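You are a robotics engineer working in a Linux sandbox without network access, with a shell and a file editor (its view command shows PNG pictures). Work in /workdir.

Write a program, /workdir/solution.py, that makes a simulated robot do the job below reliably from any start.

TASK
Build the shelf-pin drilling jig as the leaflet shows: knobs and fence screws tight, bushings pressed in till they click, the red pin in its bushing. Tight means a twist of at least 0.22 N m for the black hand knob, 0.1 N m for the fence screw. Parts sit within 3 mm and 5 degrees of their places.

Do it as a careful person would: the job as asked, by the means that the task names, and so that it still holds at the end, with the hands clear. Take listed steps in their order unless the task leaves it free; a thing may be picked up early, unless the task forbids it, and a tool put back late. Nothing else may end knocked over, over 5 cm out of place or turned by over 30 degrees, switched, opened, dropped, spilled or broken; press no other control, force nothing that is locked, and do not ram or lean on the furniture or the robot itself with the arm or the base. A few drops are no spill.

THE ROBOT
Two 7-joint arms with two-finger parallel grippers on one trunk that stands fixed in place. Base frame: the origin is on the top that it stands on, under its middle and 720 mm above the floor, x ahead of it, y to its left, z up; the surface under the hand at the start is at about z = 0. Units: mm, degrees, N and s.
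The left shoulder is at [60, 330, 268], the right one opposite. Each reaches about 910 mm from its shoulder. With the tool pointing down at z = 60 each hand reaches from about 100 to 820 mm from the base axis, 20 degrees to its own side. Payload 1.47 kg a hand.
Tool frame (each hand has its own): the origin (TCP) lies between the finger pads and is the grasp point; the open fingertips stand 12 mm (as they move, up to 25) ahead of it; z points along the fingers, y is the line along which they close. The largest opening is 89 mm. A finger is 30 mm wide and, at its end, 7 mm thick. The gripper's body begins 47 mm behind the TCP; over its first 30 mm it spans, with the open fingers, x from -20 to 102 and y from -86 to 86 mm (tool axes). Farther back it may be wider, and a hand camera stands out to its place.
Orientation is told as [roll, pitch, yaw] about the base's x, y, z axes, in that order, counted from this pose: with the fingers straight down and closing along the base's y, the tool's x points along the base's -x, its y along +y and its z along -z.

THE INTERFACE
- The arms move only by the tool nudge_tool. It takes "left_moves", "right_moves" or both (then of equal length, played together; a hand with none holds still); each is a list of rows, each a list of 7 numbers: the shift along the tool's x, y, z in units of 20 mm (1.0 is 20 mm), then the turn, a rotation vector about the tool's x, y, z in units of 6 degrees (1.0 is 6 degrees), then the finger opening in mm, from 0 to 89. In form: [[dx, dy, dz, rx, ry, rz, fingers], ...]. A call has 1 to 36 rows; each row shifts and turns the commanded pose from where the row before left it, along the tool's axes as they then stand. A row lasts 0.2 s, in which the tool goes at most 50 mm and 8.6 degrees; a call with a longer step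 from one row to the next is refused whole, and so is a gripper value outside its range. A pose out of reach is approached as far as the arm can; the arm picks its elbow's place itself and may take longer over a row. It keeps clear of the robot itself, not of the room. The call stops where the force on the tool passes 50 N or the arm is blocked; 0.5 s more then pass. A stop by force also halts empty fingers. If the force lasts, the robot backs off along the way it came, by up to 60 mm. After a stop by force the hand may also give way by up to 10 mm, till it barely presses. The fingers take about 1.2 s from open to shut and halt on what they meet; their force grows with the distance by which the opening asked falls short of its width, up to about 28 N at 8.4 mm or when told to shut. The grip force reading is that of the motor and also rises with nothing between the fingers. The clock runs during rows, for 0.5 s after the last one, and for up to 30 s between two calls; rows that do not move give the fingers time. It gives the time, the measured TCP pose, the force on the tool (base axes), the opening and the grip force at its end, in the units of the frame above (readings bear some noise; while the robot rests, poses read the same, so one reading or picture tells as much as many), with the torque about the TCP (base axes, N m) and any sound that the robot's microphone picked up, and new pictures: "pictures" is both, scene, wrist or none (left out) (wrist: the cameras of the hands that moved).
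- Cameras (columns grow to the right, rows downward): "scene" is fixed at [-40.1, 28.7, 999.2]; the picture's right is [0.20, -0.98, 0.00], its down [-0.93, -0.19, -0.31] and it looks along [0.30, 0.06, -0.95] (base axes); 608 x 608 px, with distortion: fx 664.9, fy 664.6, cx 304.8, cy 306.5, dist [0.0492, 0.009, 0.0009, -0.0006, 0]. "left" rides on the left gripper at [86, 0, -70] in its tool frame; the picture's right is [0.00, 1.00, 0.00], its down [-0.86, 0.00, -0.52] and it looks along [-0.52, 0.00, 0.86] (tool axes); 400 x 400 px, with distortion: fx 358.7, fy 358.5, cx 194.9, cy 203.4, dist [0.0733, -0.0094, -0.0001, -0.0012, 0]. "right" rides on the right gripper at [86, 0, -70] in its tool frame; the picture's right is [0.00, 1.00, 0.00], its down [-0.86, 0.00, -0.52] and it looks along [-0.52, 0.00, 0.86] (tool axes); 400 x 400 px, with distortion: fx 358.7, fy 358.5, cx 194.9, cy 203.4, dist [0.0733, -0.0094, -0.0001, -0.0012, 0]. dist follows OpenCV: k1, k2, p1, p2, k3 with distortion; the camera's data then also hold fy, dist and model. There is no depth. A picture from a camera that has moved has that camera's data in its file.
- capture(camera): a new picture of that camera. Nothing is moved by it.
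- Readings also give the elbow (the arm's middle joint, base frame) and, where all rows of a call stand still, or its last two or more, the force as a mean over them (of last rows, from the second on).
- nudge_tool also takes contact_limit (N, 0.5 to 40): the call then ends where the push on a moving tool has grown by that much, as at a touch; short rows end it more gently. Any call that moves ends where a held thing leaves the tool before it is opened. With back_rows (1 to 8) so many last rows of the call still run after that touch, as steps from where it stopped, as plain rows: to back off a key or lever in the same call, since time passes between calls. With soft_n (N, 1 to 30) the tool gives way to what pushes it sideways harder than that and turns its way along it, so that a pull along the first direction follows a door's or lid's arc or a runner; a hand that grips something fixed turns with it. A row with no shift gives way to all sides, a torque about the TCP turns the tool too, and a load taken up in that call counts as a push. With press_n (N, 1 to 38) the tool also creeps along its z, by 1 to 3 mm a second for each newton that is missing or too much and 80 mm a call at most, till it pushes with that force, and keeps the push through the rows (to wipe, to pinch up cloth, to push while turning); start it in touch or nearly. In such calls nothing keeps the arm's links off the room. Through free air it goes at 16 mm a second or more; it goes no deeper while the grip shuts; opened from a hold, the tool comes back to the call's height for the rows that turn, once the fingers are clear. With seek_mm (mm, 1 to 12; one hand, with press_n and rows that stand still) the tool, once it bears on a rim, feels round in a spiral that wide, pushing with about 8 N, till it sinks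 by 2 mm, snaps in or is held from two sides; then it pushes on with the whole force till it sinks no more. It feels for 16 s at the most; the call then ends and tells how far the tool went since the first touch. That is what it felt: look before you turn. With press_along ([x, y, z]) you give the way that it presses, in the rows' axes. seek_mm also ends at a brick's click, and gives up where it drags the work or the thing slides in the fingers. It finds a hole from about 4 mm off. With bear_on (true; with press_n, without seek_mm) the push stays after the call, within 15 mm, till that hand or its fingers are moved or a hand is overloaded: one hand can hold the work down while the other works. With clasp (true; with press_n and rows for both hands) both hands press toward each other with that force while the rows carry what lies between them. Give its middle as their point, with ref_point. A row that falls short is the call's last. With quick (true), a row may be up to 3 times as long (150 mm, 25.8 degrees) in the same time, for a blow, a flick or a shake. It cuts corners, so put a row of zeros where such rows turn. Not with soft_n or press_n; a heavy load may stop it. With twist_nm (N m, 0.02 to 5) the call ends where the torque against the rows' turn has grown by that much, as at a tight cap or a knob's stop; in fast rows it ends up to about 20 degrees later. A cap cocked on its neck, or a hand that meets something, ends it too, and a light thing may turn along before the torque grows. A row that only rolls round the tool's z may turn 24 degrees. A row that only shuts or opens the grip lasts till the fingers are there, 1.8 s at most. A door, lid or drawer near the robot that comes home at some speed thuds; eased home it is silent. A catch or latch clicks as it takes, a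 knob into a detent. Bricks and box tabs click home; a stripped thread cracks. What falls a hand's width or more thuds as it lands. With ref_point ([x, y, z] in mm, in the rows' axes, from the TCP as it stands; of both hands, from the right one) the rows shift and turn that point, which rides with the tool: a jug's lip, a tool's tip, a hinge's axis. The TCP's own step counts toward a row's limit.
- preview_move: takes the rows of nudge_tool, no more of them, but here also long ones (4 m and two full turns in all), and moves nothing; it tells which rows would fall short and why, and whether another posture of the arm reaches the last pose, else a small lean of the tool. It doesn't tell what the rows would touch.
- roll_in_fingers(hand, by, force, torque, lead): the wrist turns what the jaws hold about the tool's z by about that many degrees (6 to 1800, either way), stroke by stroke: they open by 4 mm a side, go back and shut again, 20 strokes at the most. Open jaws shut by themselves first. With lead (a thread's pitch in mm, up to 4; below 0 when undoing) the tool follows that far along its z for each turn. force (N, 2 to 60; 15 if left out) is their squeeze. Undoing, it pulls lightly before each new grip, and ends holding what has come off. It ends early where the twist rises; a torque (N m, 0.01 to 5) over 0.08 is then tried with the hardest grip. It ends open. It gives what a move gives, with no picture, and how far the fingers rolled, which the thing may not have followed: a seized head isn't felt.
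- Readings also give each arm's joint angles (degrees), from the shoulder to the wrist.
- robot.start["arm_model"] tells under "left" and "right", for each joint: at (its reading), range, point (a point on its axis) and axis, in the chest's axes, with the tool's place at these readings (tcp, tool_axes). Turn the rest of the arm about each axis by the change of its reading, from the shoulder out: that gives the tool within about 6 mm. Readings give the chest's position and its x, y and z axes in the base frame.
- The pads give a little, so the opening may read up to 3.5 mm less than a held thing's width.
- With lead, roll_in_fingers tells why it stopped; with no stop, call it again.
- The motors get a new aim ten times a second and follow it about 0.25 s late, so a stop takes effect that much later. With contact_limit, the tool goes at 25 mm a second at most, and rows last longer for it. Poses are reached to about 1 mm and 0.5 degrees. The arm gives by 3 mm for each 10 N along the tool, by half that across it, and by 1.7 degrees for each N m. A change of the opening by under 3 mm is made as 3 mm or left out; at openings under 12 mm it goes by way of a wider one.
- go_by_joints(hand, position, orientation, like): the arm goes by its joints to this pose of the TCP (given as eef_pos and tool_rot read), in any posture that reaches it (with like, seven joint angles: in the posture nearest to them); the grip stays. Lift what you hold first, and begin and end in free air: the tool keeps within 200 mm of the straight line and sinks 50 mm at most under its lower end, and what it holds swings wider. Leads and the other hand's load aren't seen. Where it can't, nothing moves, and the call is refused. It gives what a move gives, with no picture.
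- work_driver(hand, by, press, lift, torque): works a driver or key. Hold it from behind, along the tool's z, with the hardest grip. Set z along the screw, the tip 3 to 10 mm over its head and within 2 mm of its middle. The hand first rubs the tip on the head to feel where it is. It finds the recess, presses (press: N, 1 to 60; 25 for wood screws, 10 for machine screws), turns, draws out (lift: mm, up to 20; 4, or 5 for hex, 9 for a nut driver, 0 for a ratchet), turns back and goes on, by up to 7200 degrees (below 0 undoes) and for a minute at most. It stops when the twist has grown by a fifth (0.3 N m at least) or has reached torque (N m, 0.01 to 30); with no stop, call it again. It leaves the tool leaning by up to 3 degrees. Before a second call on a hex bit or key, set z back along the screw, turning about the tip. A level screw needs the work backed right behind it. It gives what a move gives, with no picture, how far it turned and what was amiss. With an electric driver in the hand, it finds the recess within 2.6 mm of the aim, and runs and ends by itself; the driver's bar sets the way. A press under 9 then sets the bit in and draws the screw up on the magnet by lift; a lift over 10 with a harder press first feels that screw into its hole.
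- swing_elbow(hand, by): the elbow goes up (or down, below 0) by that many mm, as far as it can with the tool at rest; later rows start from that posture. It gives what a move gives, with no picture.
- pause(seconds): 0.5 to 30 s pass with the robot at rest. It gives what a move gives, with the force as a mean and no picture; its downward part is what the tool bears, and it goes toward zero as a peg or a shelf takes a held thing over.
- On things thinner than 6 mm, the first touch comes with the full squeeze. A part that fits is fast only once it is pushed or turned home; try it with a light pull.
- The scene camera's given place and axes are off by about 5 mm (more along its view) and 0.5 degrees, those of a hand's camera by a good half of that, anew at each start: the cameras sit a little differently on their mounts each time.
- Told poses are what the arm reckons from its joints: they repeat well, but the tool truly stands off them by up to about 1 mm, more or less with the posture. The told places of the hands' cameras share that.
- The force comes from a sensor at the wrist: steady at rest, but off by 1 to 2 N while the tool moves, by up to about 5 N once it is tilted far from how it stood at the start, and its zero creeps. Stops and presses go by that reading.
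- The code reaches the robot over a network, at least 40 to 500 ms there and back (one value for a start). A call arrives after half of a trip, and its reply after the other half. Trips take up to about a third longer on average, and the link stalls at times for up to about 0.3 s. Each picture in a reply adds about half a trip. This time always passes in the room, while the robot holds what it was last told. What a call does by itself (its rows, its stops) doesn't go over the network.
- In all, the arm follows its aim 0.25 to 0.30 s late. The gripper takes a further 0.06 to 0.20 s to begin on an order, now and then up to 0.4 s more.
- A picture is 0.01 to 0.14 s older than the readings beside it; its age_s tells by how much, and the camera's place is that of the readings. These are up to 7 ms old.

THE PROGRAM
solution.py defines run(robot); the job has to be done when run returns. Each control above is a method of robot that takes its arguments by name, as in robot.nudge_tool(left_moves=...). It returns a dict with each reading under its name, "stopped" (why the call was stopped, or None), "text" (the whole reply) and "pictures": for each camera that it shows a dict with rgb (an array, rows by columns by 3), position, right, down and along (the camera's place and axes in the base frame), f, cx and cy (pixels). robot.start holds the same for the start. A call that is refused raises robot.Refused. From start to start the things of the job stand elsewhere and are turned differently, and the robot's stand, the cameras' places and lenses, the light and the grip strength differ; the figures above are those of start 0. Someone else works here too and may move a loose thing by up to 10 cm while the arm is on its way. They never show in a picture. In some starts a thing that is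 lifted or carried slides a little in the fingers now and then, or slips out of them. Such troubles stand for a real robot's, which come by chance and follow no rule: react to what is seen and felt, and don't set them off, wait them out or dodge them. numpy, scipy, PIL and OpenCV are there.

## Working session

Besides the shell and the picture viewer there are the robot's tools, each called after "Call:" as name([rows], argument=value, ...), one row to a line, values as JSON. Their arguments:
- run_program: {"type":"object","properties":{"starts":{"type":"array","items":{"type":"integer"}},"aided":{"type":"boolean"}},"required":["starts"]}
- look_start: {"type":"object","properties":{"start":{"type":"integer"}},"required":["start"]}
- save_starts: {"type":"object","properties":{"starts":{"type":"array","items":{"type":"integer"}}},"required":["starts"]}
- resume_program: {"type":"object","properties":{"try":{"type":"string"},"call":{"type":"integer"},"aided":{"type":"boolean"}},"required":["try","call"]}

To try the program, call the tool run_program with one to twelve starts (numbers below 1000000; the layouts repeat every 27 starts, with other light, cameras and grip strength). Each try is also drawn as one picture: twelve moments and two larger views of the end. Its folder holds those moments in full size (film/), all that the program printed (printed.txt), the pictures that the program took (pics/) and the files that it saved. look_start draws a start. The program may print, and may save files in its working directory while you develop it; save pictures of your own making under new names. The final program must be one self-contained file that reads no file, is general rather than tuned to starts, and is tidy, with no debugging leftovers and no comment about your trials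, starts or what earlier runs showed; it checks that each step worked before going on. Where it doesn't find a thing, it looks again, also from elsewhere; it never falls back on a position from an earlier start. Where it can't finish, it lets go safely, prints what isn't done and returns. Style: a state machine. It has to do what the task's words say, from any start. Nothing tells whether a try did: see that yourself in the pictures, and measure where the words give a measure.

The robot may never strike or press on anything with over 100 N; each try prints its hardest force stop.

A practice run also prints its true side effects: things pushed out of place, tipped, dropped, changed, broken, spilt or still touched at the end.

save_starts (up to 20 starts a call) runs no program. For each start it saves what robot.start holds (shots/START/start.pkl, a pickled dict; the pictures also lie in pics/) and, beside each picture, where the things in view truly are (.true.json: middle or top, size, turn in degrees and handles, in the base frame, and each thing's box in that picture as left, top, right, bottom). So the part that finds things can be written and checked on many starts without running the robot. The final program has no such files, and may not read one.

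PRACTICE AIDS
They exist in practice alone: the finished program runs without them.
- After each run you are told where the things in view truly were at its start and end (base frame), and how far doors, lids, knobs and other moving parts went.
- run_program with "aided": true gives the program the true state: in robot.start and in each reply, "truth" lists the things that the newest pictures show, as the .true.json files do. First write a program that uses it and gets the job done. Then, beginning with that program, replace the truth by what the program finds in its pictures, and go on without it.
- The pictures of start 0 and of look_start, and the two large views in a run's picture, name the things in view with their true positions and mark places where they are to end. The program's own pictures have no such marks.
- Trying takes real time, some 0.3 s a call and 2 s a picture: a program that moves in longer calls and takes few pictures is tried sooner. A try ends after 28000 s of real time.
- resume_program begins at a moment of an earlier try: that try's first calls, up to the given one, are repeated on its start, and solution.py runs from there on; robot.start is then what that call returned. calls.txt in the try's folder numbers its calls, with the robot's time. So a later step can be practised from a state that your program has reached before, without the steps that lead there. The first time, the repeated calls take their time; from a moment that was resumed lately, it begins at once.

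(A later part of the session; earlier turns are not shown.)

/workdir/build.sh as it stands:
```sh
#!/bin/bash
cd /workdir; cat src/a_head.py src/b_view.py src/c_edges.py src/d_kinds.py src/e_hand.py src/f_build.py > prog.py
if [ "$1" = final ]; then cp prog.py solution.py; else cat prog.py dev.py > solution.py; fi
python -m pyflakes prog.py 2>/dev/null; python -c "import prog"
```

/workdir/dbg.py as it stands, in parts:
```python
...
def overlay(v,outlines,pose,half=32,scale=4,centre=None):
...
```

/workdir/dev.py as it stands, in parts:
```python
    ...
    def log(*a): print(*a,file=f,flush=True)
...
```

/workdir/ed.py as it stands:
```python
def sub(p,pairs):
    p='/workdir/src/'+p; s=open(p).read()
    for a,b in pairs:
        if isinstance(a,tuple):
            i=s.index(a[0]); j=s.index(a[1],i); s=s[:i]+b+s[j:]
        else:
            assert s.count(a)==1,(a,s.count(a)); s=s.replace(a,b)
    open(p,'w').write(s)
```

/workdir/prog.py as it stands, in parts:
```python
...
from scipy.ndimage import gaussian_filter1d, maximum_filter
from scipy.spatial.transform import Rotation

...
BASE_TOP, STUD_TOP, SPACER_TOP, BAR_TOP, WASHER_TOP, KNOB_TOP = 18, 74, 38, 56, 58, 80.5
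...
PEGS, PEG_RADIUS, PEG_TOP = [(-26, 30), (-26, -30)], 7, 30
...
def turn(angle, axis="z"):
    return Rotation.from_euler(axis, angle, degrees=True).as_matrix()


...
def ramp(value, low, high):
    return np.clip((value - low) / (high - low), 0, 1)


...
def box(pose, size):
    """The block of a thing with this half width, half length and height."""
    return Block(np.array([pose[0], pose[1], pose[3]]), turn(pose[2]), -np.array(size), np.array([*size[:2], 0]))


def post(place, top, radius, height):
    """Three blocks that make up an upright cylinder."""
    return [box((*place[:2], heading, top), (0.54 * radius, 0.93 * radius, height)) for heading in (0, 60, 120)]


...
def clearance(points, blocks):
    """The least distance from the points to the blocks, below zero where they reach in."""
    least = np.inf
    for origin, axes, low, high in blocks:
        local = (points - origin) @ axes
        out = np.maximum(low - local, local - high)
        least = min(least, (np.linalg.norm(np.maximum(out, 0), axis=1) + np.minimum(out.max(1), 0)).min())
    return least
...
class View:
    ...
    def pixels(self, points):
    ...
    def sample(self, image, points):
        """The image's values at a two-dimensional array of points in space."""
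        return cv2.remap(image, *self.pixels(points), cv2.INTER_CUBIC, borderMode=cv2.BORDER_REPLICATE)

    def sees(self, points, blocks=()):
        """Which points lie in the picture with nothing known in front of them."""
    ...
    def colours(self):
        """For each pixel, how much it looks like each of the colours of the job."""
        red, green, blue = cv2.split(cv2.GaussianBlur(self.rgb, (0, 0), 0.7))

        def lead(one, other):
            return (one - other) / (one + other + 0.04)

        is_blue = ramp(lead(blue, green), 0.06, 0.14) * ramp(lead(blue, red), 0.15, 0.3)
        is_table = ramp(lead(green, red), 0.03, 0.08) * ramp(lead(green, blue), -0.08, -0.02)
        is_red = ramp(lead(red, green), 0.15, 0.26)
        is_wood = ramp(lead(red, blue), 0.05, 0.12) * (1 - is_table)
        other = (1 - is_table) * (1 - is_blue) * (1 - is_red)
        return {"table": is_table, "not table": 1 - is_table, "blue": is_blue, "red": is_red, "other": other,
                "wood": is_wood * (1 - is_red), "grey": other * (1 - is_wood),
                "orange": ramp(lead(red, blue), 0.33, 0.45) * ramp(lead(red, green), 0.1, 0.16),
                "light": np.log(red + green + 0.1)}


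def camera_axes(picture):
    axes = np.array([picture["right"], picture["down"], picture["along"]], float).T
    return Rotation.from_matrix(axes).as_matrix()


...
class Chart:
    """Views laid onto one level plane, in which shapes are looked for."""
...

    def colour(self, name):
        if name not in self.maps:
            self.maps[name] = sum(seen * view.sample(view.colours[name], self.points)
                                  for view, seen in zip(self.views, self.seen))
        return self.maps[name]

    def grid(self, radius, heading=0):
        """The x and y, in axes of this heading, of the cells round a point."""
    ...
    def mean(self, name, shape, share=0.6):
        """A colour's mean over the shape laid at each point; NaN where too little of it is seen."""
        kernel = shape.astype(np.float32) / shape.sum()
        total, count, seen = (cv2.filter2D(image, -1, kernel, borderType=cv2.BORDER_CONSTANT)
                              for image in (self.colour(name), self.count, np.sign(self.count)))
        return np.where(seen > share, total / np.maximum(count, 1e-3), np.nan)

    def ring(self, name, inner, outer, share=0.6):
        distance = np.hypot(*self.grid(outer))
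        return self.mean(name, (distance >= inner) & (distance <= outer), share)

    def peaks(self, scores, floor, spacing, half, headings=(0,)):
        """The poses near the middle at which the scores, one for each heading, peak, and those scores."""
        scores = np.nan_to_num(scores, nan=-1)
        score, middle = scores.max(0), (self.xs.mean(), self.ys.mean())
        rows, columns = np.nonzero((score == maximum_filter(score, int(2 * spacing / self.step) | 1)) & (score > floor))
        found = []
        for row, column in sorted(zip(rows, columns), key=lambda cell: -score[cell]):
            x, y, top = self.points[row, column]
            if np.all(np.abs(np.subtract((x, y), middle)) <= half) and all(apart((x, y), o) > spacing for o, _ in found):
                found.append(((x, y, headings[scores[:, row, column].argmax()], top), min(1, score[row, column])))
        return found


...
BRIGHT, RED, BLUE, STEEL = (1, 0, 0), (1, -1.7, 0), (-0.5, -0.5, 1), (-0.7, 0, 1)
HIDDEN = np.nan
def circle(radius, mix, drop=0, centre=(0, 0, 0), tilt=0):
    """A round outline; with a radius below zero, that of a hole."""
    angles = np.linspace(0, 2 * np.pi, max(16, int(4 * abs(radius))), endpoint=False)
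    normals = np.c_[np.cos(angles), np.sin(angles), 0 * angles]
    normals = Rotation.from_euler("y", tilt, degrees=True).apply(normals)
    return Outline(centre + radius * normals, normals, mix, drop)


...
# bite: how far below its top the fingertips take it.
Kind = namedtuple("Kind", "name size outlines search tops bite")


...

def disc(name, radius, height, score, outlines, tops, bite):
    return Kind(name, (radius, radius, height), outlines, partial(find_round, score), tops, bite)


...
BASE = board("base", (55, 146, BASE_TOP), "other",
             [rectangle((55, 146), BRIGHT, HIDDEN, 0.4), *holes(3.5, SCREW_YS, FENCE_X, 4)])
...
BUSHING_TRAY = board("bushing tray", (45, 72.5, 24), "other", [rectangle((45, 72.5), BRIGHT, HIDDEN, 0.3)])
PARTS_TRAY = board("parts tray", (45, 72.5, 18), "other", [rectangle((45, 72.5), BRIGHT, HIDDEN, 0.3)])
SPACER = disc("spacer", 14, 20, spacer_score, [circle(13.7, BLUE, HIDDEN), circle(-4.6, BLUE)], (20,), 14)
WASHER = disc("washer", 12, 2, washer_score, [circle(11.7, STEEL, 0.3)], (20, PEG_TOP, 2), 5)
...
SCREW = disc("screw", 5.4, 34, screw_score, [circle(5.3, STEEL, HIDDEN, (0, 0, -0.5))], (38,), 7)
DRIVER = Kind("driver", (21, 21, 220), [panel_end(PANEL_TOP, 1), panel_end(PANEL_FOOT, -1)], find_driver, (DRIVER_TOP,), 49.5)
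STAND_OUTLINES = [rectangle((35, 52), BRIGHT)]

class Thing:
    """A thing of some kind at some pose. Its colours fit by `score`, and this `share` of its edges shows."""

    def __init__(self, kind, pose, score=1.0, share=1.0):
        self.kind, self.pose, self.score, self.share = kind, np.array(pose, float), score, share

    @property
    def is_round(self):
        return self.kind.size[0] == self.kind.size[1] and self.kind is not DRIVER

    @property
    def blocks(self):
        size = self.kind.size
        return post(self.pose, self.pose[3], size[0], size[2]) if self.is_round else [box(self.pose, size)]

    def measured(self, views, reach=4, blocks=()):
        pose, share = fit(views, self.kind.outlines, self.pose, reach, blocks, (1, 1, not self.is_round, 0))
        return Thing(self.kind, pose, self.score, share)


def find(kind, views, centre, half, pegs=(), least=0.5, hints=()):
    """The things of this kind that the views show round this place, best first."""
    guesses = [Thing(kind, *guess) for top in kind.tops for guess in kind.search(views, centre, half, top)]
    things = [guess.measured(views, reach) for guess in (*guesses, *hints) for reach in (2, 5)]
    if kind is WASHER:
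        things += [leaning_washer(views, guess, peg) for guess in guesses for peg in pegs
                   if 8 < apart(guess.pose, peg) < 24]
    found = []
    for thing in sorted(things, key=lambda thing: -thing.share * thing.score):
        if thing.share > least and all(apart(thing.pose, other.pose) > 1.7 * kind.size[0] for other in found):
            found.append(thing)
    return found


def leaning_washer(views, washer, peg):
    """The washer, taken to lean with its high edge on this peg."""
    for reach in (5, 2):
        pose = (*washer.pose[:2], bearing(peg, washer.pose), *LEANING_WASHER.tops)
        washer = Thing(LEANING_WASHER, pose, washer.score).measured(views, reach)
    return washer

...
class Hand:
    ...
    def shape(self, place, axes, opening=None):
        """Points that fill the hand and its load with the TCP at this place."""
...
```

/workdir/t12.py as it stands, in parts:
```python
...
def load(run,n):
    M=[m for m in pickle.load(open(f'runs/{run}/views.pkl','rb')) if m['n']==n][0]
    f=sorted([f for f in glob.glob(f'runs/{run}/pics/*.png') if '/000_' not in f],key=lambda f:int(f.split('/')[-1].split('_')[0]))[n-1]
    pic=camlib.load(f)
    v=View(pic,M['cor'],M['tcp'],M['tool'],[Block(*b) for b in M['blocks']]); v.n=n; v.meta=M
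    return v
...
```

View /workdir/m1.png

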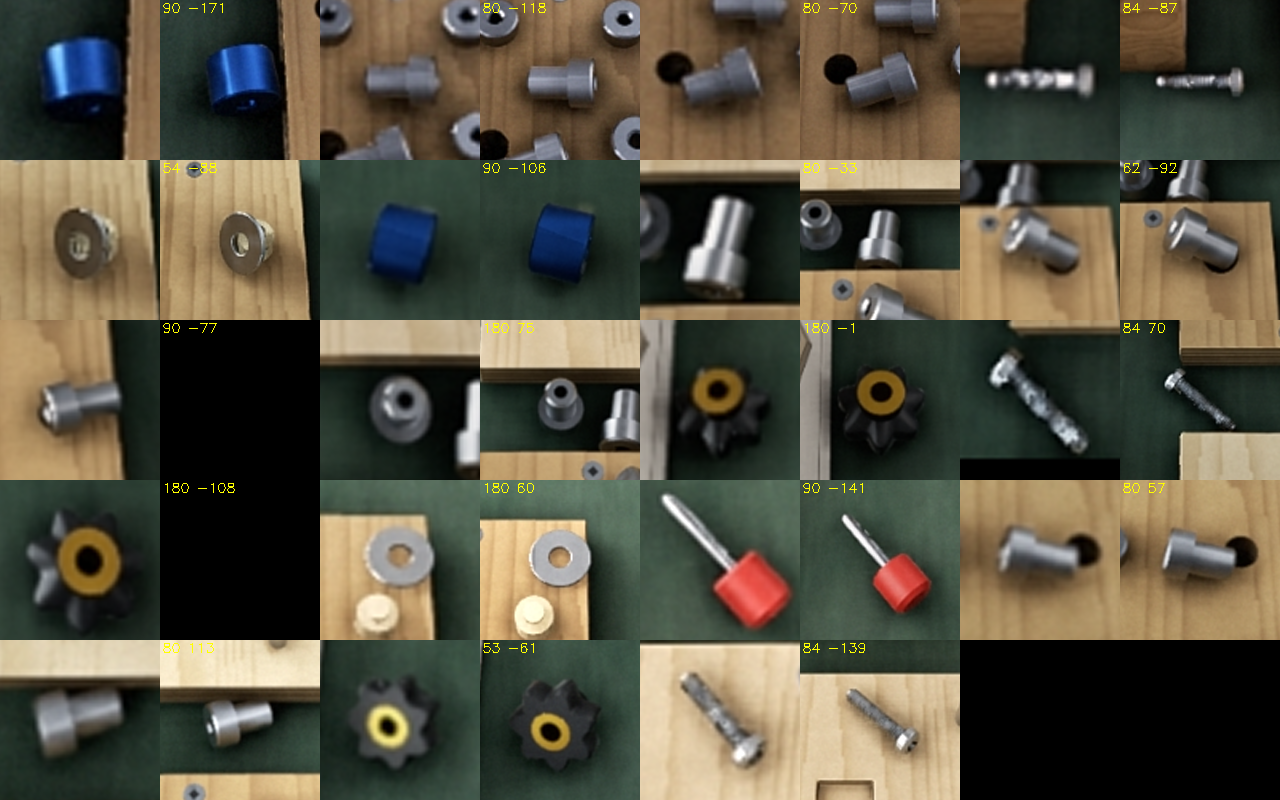

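```bash
cd /workdir; cat > e5.py <<'EOF'
from ed import sub
sub('a_head.py',[('from scipy.spatial.transform import Rotation','from scipy.optimize import minimize\nfrom scipy.spatial.transform import Rotation')])
sub('b_view.py',[(('''        return {"table": is_table''','\n\n\ndef camera_axes'),'''        is_grey = other * (1 - is_wood)
        is_steel = is_grey * ramp(green, 0.12, 0.22)
        return {"table": is_table, "not table": 1 - is_table, "blue": is_blue, "red": is_red, "other": other,
                "wood": is_wood * (1 - is_red), "grey": is_grey, "steel": is_steel, "red or steel": is_red + is_steel,
                "orange": ramp(lead(red, blue), 0.33, 0.45) * ramp(lead(red, green), 0.1, 0.16),
                "light": np.log(red + green + 0.1)}'''),
('''    def colour(self, name):
        if name not in self.maps:
            self.maps[name] = sum(seen * view.sample(view.colours[name], self.points)
                                  for view, seen in zip(self.views, self.seen))
        return self.maps[name]
''','''    def colour(self, name):
        """One map of this colour for each view, blank where the view sees nothing."""
        if name not in self.maps:
            self.maps[name] = [seen * view.sample(view.colours[name], self.points)
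                               for view, seen in zip(self.views, self.seen)]
        return self.maps[name]
'''),
('for image in (self.colour(name), self.count, np.sign(self.count)))','for image in (sum(self.colour(name)), self.count, np.sign(self.count)))'),
('''    def peaks(self, scores''','''    def silhouette(self, eye, solids):
        """The cells that convex solids, each given by points, hide from this eye."""
        cells = np.zeros(self.points.shape[:2], np.float32)
        for points in solids:
            rays = points - eye
            spots = eye[:2] + rays[:, :2] * (self.points[0, 0, 2] - eye[2]) / rays[:, 2:] - self.points[0, 0, :2]
            hull = cv2.convexHull(np.round(16 * spots[:, ::-1] / self.step).astype(np.int32))
            cv2.fillConvexPoly(cells, hull, 1, cv2.LINE_8, 4)
        return cells

    def contrast(self, name, inner, outer):
        """How much more of a colour shows on the inner solids than round them, within the outer ones."""
        sums = np.zeros((2, 2))
        for view, seen, colour in zip(self.views, self.seen, self.colour(name)):
            sums += [(np.vdot(cells, colour), np.vdot(cells, seen))
                     for cells in (self.silhouette(view.eye, inner), self.silhouette(view.eye, outer))]
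        inside, rim = sums[0], sums[1] - sums[0]
        return inside[0] / (inside[1] + 20) - (rim[0] + 20) / (rim[1] + 20)

    def peaks(self, scores'''),
])
sub('d_kinds.py',[
('''Kind = namedtuple("Kind", "name size outlines search tops bite")
''','''Kind = namedtuple("Kind", "name size outlines search tops bite body", defaults=[None])
# A round part: its colour, its cylinders as (radius, depth of the upper end, of the lower end), the
# tilts at which it can lie, and how much of its top end is left free when it is picked up lying.
Body = namedtuple("Body", "colour cylinders tilts free")
'''),
('''def disc(name, radius, height, score, outlines, tops, bite):
    return Kind(name, (radius, radius, height), outlines, partial(find_round, score), tops, bite)
''','''def disc(name, score, outlines, tops, bite, body):
    radius, height = body.cylinders[0][0], body.cylinders[-1][2]
    return Kind(name, (radius, radius, height), outlines, partial(find_round, score), tops, bite, body)
'''),
(('SPACER = disc(','DRIVER = Kind('),'''SPACER = disc("spacer", spacer_score, [circle(13.7, BLUE, HIDDEN), circle(-4.6, BLUE)], (20,), 14,
              Body("blue", [(14, 0, 20)], (90,), 11))
WASHER = disc("washer", washer_score, [circle(11.7, STEEL, 0.3)], (20, PEG_TOP, 2), 5,
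              Body("steel", [(12, 0, 2)], (25, 50), 0))
LEANING_WASHER = WASHER._replace(name="leaning washer", outlines=[circle(11.7, STEEL, 0.3, tilt=29)], tops=(25.4,))
KNOB = disc("knob", knob_score, [circle(7.6, BRIGHT), circle(-4.4, BRIGHT)], (22.5,), 13.5,
            Body("grey", [(17, 0, 12), (8, 12, 22.5)], (53, 180), 14.5))
BUSHING = disc("bushing", bushing_score, [circle(8.6, STEEL, HIDDEN)], (33,), 6.5,
               Body("steel", [(9, 0, 9), (6, 9, 25)], (80, 180), 12))
PIN = disc("pin", pin_score, [circle(9, RED, 13.5, (0, 0, -1.5))], (49,), 13,
           Body("red or steel", [(9, 0, 15), (2.5, 15, 47)], (90, 180), 19))
SCREW = disc("screw", screw_score, [circle(5.3, STEEL, HIDDEN, (0, 0, -0.5))], (38,), 7,
             Body("steel", [(5.4, 0, 4), (3, 4, 34)], (84, 180), 11))
'''),
(('class Thing:','    def measured('),'''class Thing:
    """A thing of some kind at some pose. Its colours fit by `score`, and this `share` of its edges shows.

    If it has fallen, its top leans towards its heading by `tilt`.
    """

    def __init__(self, kind, pose, score=1.0, share=1.0, tilt=0):
        self.kind, self.pose, self.score, self.share, self.tilt = kind, np.array(pose, float), score, share, tilt

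    @property
    def is_round(self):
        return self.kind.body is not None

    @property
    def axes(self):
        return turn(self.pose[2]) @ turn(self.tilt, "y")

    def point(self, depth):
        """The point of its axis at this depth below its top."""
        return self.pose[[0, 1, 3]] - depth * self.axes[:, 2]

    @property
    def middle(self):
        return self.point(self.kind.size[2] / 2)

    @property
    def blocks(self):
        x, y, height = self.kind.size
        if self.tilt:
            x, y, half = abs(turn(self.tilt, "y")) @ (x, y, height / 2)
            return [box((*self.middle[:2], self.pose[2], self.middle[2] + half), (x, y, 2 * half))]
        return post(self.pose, self.pose[3], x, height) if self.is_round else [box(self.pose, self.kind.size)]

    def solids(self, margin=0):
        """Points on the rims of each of its cylinders, swollen by the margin."""
        axes = self.axes
        return [np.vstack([self.pose[[0, 1, 3]] + ((radius + margin) * UNIT_CIRCLE - (0, 0, depth)) @ axes.T
                           for depth in (upper - margin, lower + margin)])
                for radius, upper, lower in self.kind.body.cylinders]

'''),
('''

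class Thing:''','''UNIT_CIRCLE = circle(1, BRIGHT).points


class Thing:'''),
])
open('src/d_kinds.py','a').write('''

def fallen(kind, x, y, height, heading, tilt):
    """A thing with its middle at this place."""
    top = np.array([x, y, height]) + (turn(heading) @ turn(tilt, "y"))[:, 2] * kind.size[2] / 2
    return Thing(kind, (*top[:2], heading, top[2]), tilt=tilt)


def rest_height(kind, tilt):
    """How high a round part's middle is over what it rests on."""
    return -np.vstack(fallen(kind, 0, 0, 0, 0, tilt).solids())[:, 2].min()


def fit_fallen(kind, views, place, floor, step):
    """The round part, upright or not, whose silhouettes best fit the views round this place on this floor."""
    chart = Chart(views, place, kind.size[2] / 2 + 24, floor + rest_height(kind, kind.body.tilts[0]), step)

    def misfit(figures):
        thing = fallen(kind, *figures)
        return -chart.contrast(kind.body.colour, *([np.maximum(points, (-np.inf, -np.inf, floor))
                                                    for points in thing.solids(margin)] for margin in (0, 3)))

    def refined(figures, steps):
        moves = np.diag(steps)[np.nonzero(steps)[0]]
        best = minimize(lambda amounts: misfit(figures + amounts @ moves), np.zeros(len(moves)), method="Nelder-Mead",
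                        options={"initial_simplex": np.eye(len(moves) + 1, len(moves), -1), "xatol": 0.1, "fatol": 0.01})
        return best.fun, figures + best.x @ moves

    guesses = [(*place[:2], top - kind.size[2] / 2, 0, 0) for top in kind.tops if 0 < top - floor < kind.size[2]]
    for tilt in (0, *kind.body.tilts):
        choice = [(*place[:2], floor + rest_height(kind, tilt), heading, tilt) for heading in range(0, 180, 20)]
        heading = min(choice, key=misfit)[3]
        guesses += [(*choice[0][:3], heading + flip, tilt) for flip in ((0, 180) if tilt % 180 else (0,))]
    best = min((refined(np.array(guess), (4, 4, 0, 15 * (guess[4] % 180 > 0), 0)) for guess in guesses), key=lambda pair: pair[0])
    if best[1][4] % 180:
        freed = refined(best[1], (1, 1, 2, 5, -10))
        best = freed if freed[0] < best[0] - 0.04 else best
    thing = fallen(kind, *best[1])
    thing.score = -best[0]
    return thing


def find_fallen(kind, views, centre, half, floor_at):
    """The round parts of this kind that the views show fallen over round this place, best first."""
    colour, (radius, _, height), spots = kind.body.colour, kind.size, []
    span = np.hypot(radius, height / 2) + 3
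    for floor in (0, BASE_TOP, BUSHING_TRAY.size[2]):
        chart = Chart(views, centre, np.add(half, 35), floor + rest_height(kind, kind.body.tilts[0]), 1.5)
        alone = 1 - chart.ring(colour, span, span + 6, 0.2)
        score = np.sqrt(np.clip(chart.ring(colour, 0, span - 3, 0.4) * (span - 3) ** 2 / (radius * height / 2 + 1), 0, 4)) / 2
        spots += [(value, pose, floor) for pose, value in chart.peaks([score * alone], 0.2, 12, half) if floor_at(pose) == floor]
    things = [fit_fallen(kind, [view for view in views if view.sees(np.array(pose)[None, [0, 1, 3]])[0]], pose, floor, 1)
              for _, pose, floor in sorted(spots, reverse=True)[:12]]
    return sorted((thing for thing in things if thing.tilt > 15 and thing.score > 0.45), key=lambda thing: -thing.score)
''')
EOF
python e5.py; ./build.sh; cat > t27.py <<'EOF'
import sys,time,cv2,numpy as np,t12,dbg,t26
from prog import *
K={'jig spacer':SPACER,'fender washer':WASHER,'drill bushing':BUSHING,'black hand knob':KNOB,'fence screw':SCREW,'index pin':PIN}
SOL=[box((270,60,0,18),BASE.size),box((280,315,0,24),BUSHING_TRAY.size),box((280,-195,0,18),PARTS_TRAY.size)]
def floor_at(p): return max([0]+[b.origin[2] for b in SOL if clearance(np.array([[p[0],p[1],1]]),[b])<0])
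def draw(v,th,half,scale):
    c=th.middle; im=dbg.overlay(v,[],(*c[:2],0,c[2]),half,scale); u0,v0=v.pixels(c[None])
    for P in th.solids():
        u,w=v.pixels(P); q=np.c_[scale*(u0+half-u),scale*(v0+half-w)]
        cv2.polylines(im,[cv2.convexHull(np.int32(q*16))],True,(0,255,0),1,cv2.LINE_AA,4)
    return im
if __name__=='__main__':
  ims=[]; np.set_printoptions(suppress=True,precision=1)
  for run,t,far,near in t26.CASES:
    c=np.array(t['centre']); kind=K[t['name']]; V=[t12.load(run,n) for n in far+near]
    for v in V: v.blocks+=SOL
    V=[v for v in V if v.sees(c[None]+(0,0,3))[0]]; t0=time.time()
    th=fit_fallen(kind,V,c[:2]+(3,-3),floor_at(c),0.6)
    print(kind.name,c,t['tilt'],'| d',th.middle-c,'tilt %.0f head %.0f q %.2f  %d views %.1fs'%(th.tilt,th.pose[2],th.score,len(V),time.time()-t0))
    ims.append(draw(min(V,key=lambda v:np.linalg.norm(v.eye-c)),th,60 if near else 30,1.75 if near else 3.5))
  ims+=[0*ims[0]]*(-len(ims)%7)
  cv2.imwrite('m1.png',np.vstack([np.hstack(ims[i:i+7]) for i in range(0,len(ims),7)])[...,::-1])
EOF
python t27.py
```

```text
spacer [343. 343.  14.] 90 | d [-0.3 -0.9  0. ] tilt 90 head 98 q 0.89  5 views 0.1s
bushing [280. 293.  32.] 80 | d [-0.6 -0.2  0.3] tilt 80 head 179 q 0.73  5 views 0.2s
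bushing [290. 324.  32.] 80 | d [ 0.1 -0.1  0.3] tilt 80 head 194 q 0.75  5 views 0.2s
screw [ 364. -143.    4.] 84 | d [1.1 0.4 0.8] tilt 84 head 178 q 0.64  10 views 0.3s
washer [ 260. -222.   28.] 54 | d [ 0.2  0.9 -0.2] tilt 50 head 25 q 0.55  8 views 0.2s
spacer [385. 270.  14.] 90 | d [0.  1.5 0. ] tilt 90 head 74 q 0.78  5 views 0.1s
bushing [266. 225.   8.] 80 | d [-0.4  0.8  0.3] tilt 80 head 81 q 0.76  8 views 0.2s
bushing [261. 262.  30.] 62 | d [-1.   1.2  2.3] tilt 80 head 335 q 0.58  5 views 0.2s
bushing [246. 314.  30.] 90 | d [1.2 0.2 2.3] tilt 80 head 200 q 0.58  3 views 0.1s
bushing [291. 219.  13.] 180 | d [-0.1  1.3 -0.5] tilt 180 head 20 q 0.67  8 views 0.2s
knob [456. 279.  11.] 180 | d [-0.2  1.8  0.3] tilt 180 head 20 q 0.28  5 views 0.1s
screw [ 317. -103.    4.] 84 | d [0.3 1.3 0.8] tilt 84 head 321 q 0.66  9 views 0.2s
knob [363. 424.  11.] 180 | d [-0.7  1.8  0.3] tilt 180 head 160 q 0.34  3 views 0.1s
washer [ 245. -251.   19.] 180 | d [-0.  1.  5.] tilt 25 head 383 q 0.63  8 views 0.2s
pin [ 177. -166.    9.] 90 | d [ 1.3 -2.8 -0. ] tilt 90 head 129 q 0.74  6 views 0.2s
bushing [270. 321.  32.] 80 | d [-1.5 -7.1 -9.4] tilt 90 head -18 q 0.70  5 views 0.2s
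bushing [264. 215.   8.] 80 | d [ 0.  -1.5  0.3] tilt 80 head 15 q 0.70  8 views 0.2s
knob [439. 267.  14.] 53 | d [ 3.6 -1.9  0. ] tilt 53 head 113 q 0.51  5 views 0.1s
screw [282. -64.  22.] 84 | d [ 1.5 -3.8  0.8] tilt 84 head 133 q 0.59  9 views 0.3s
```

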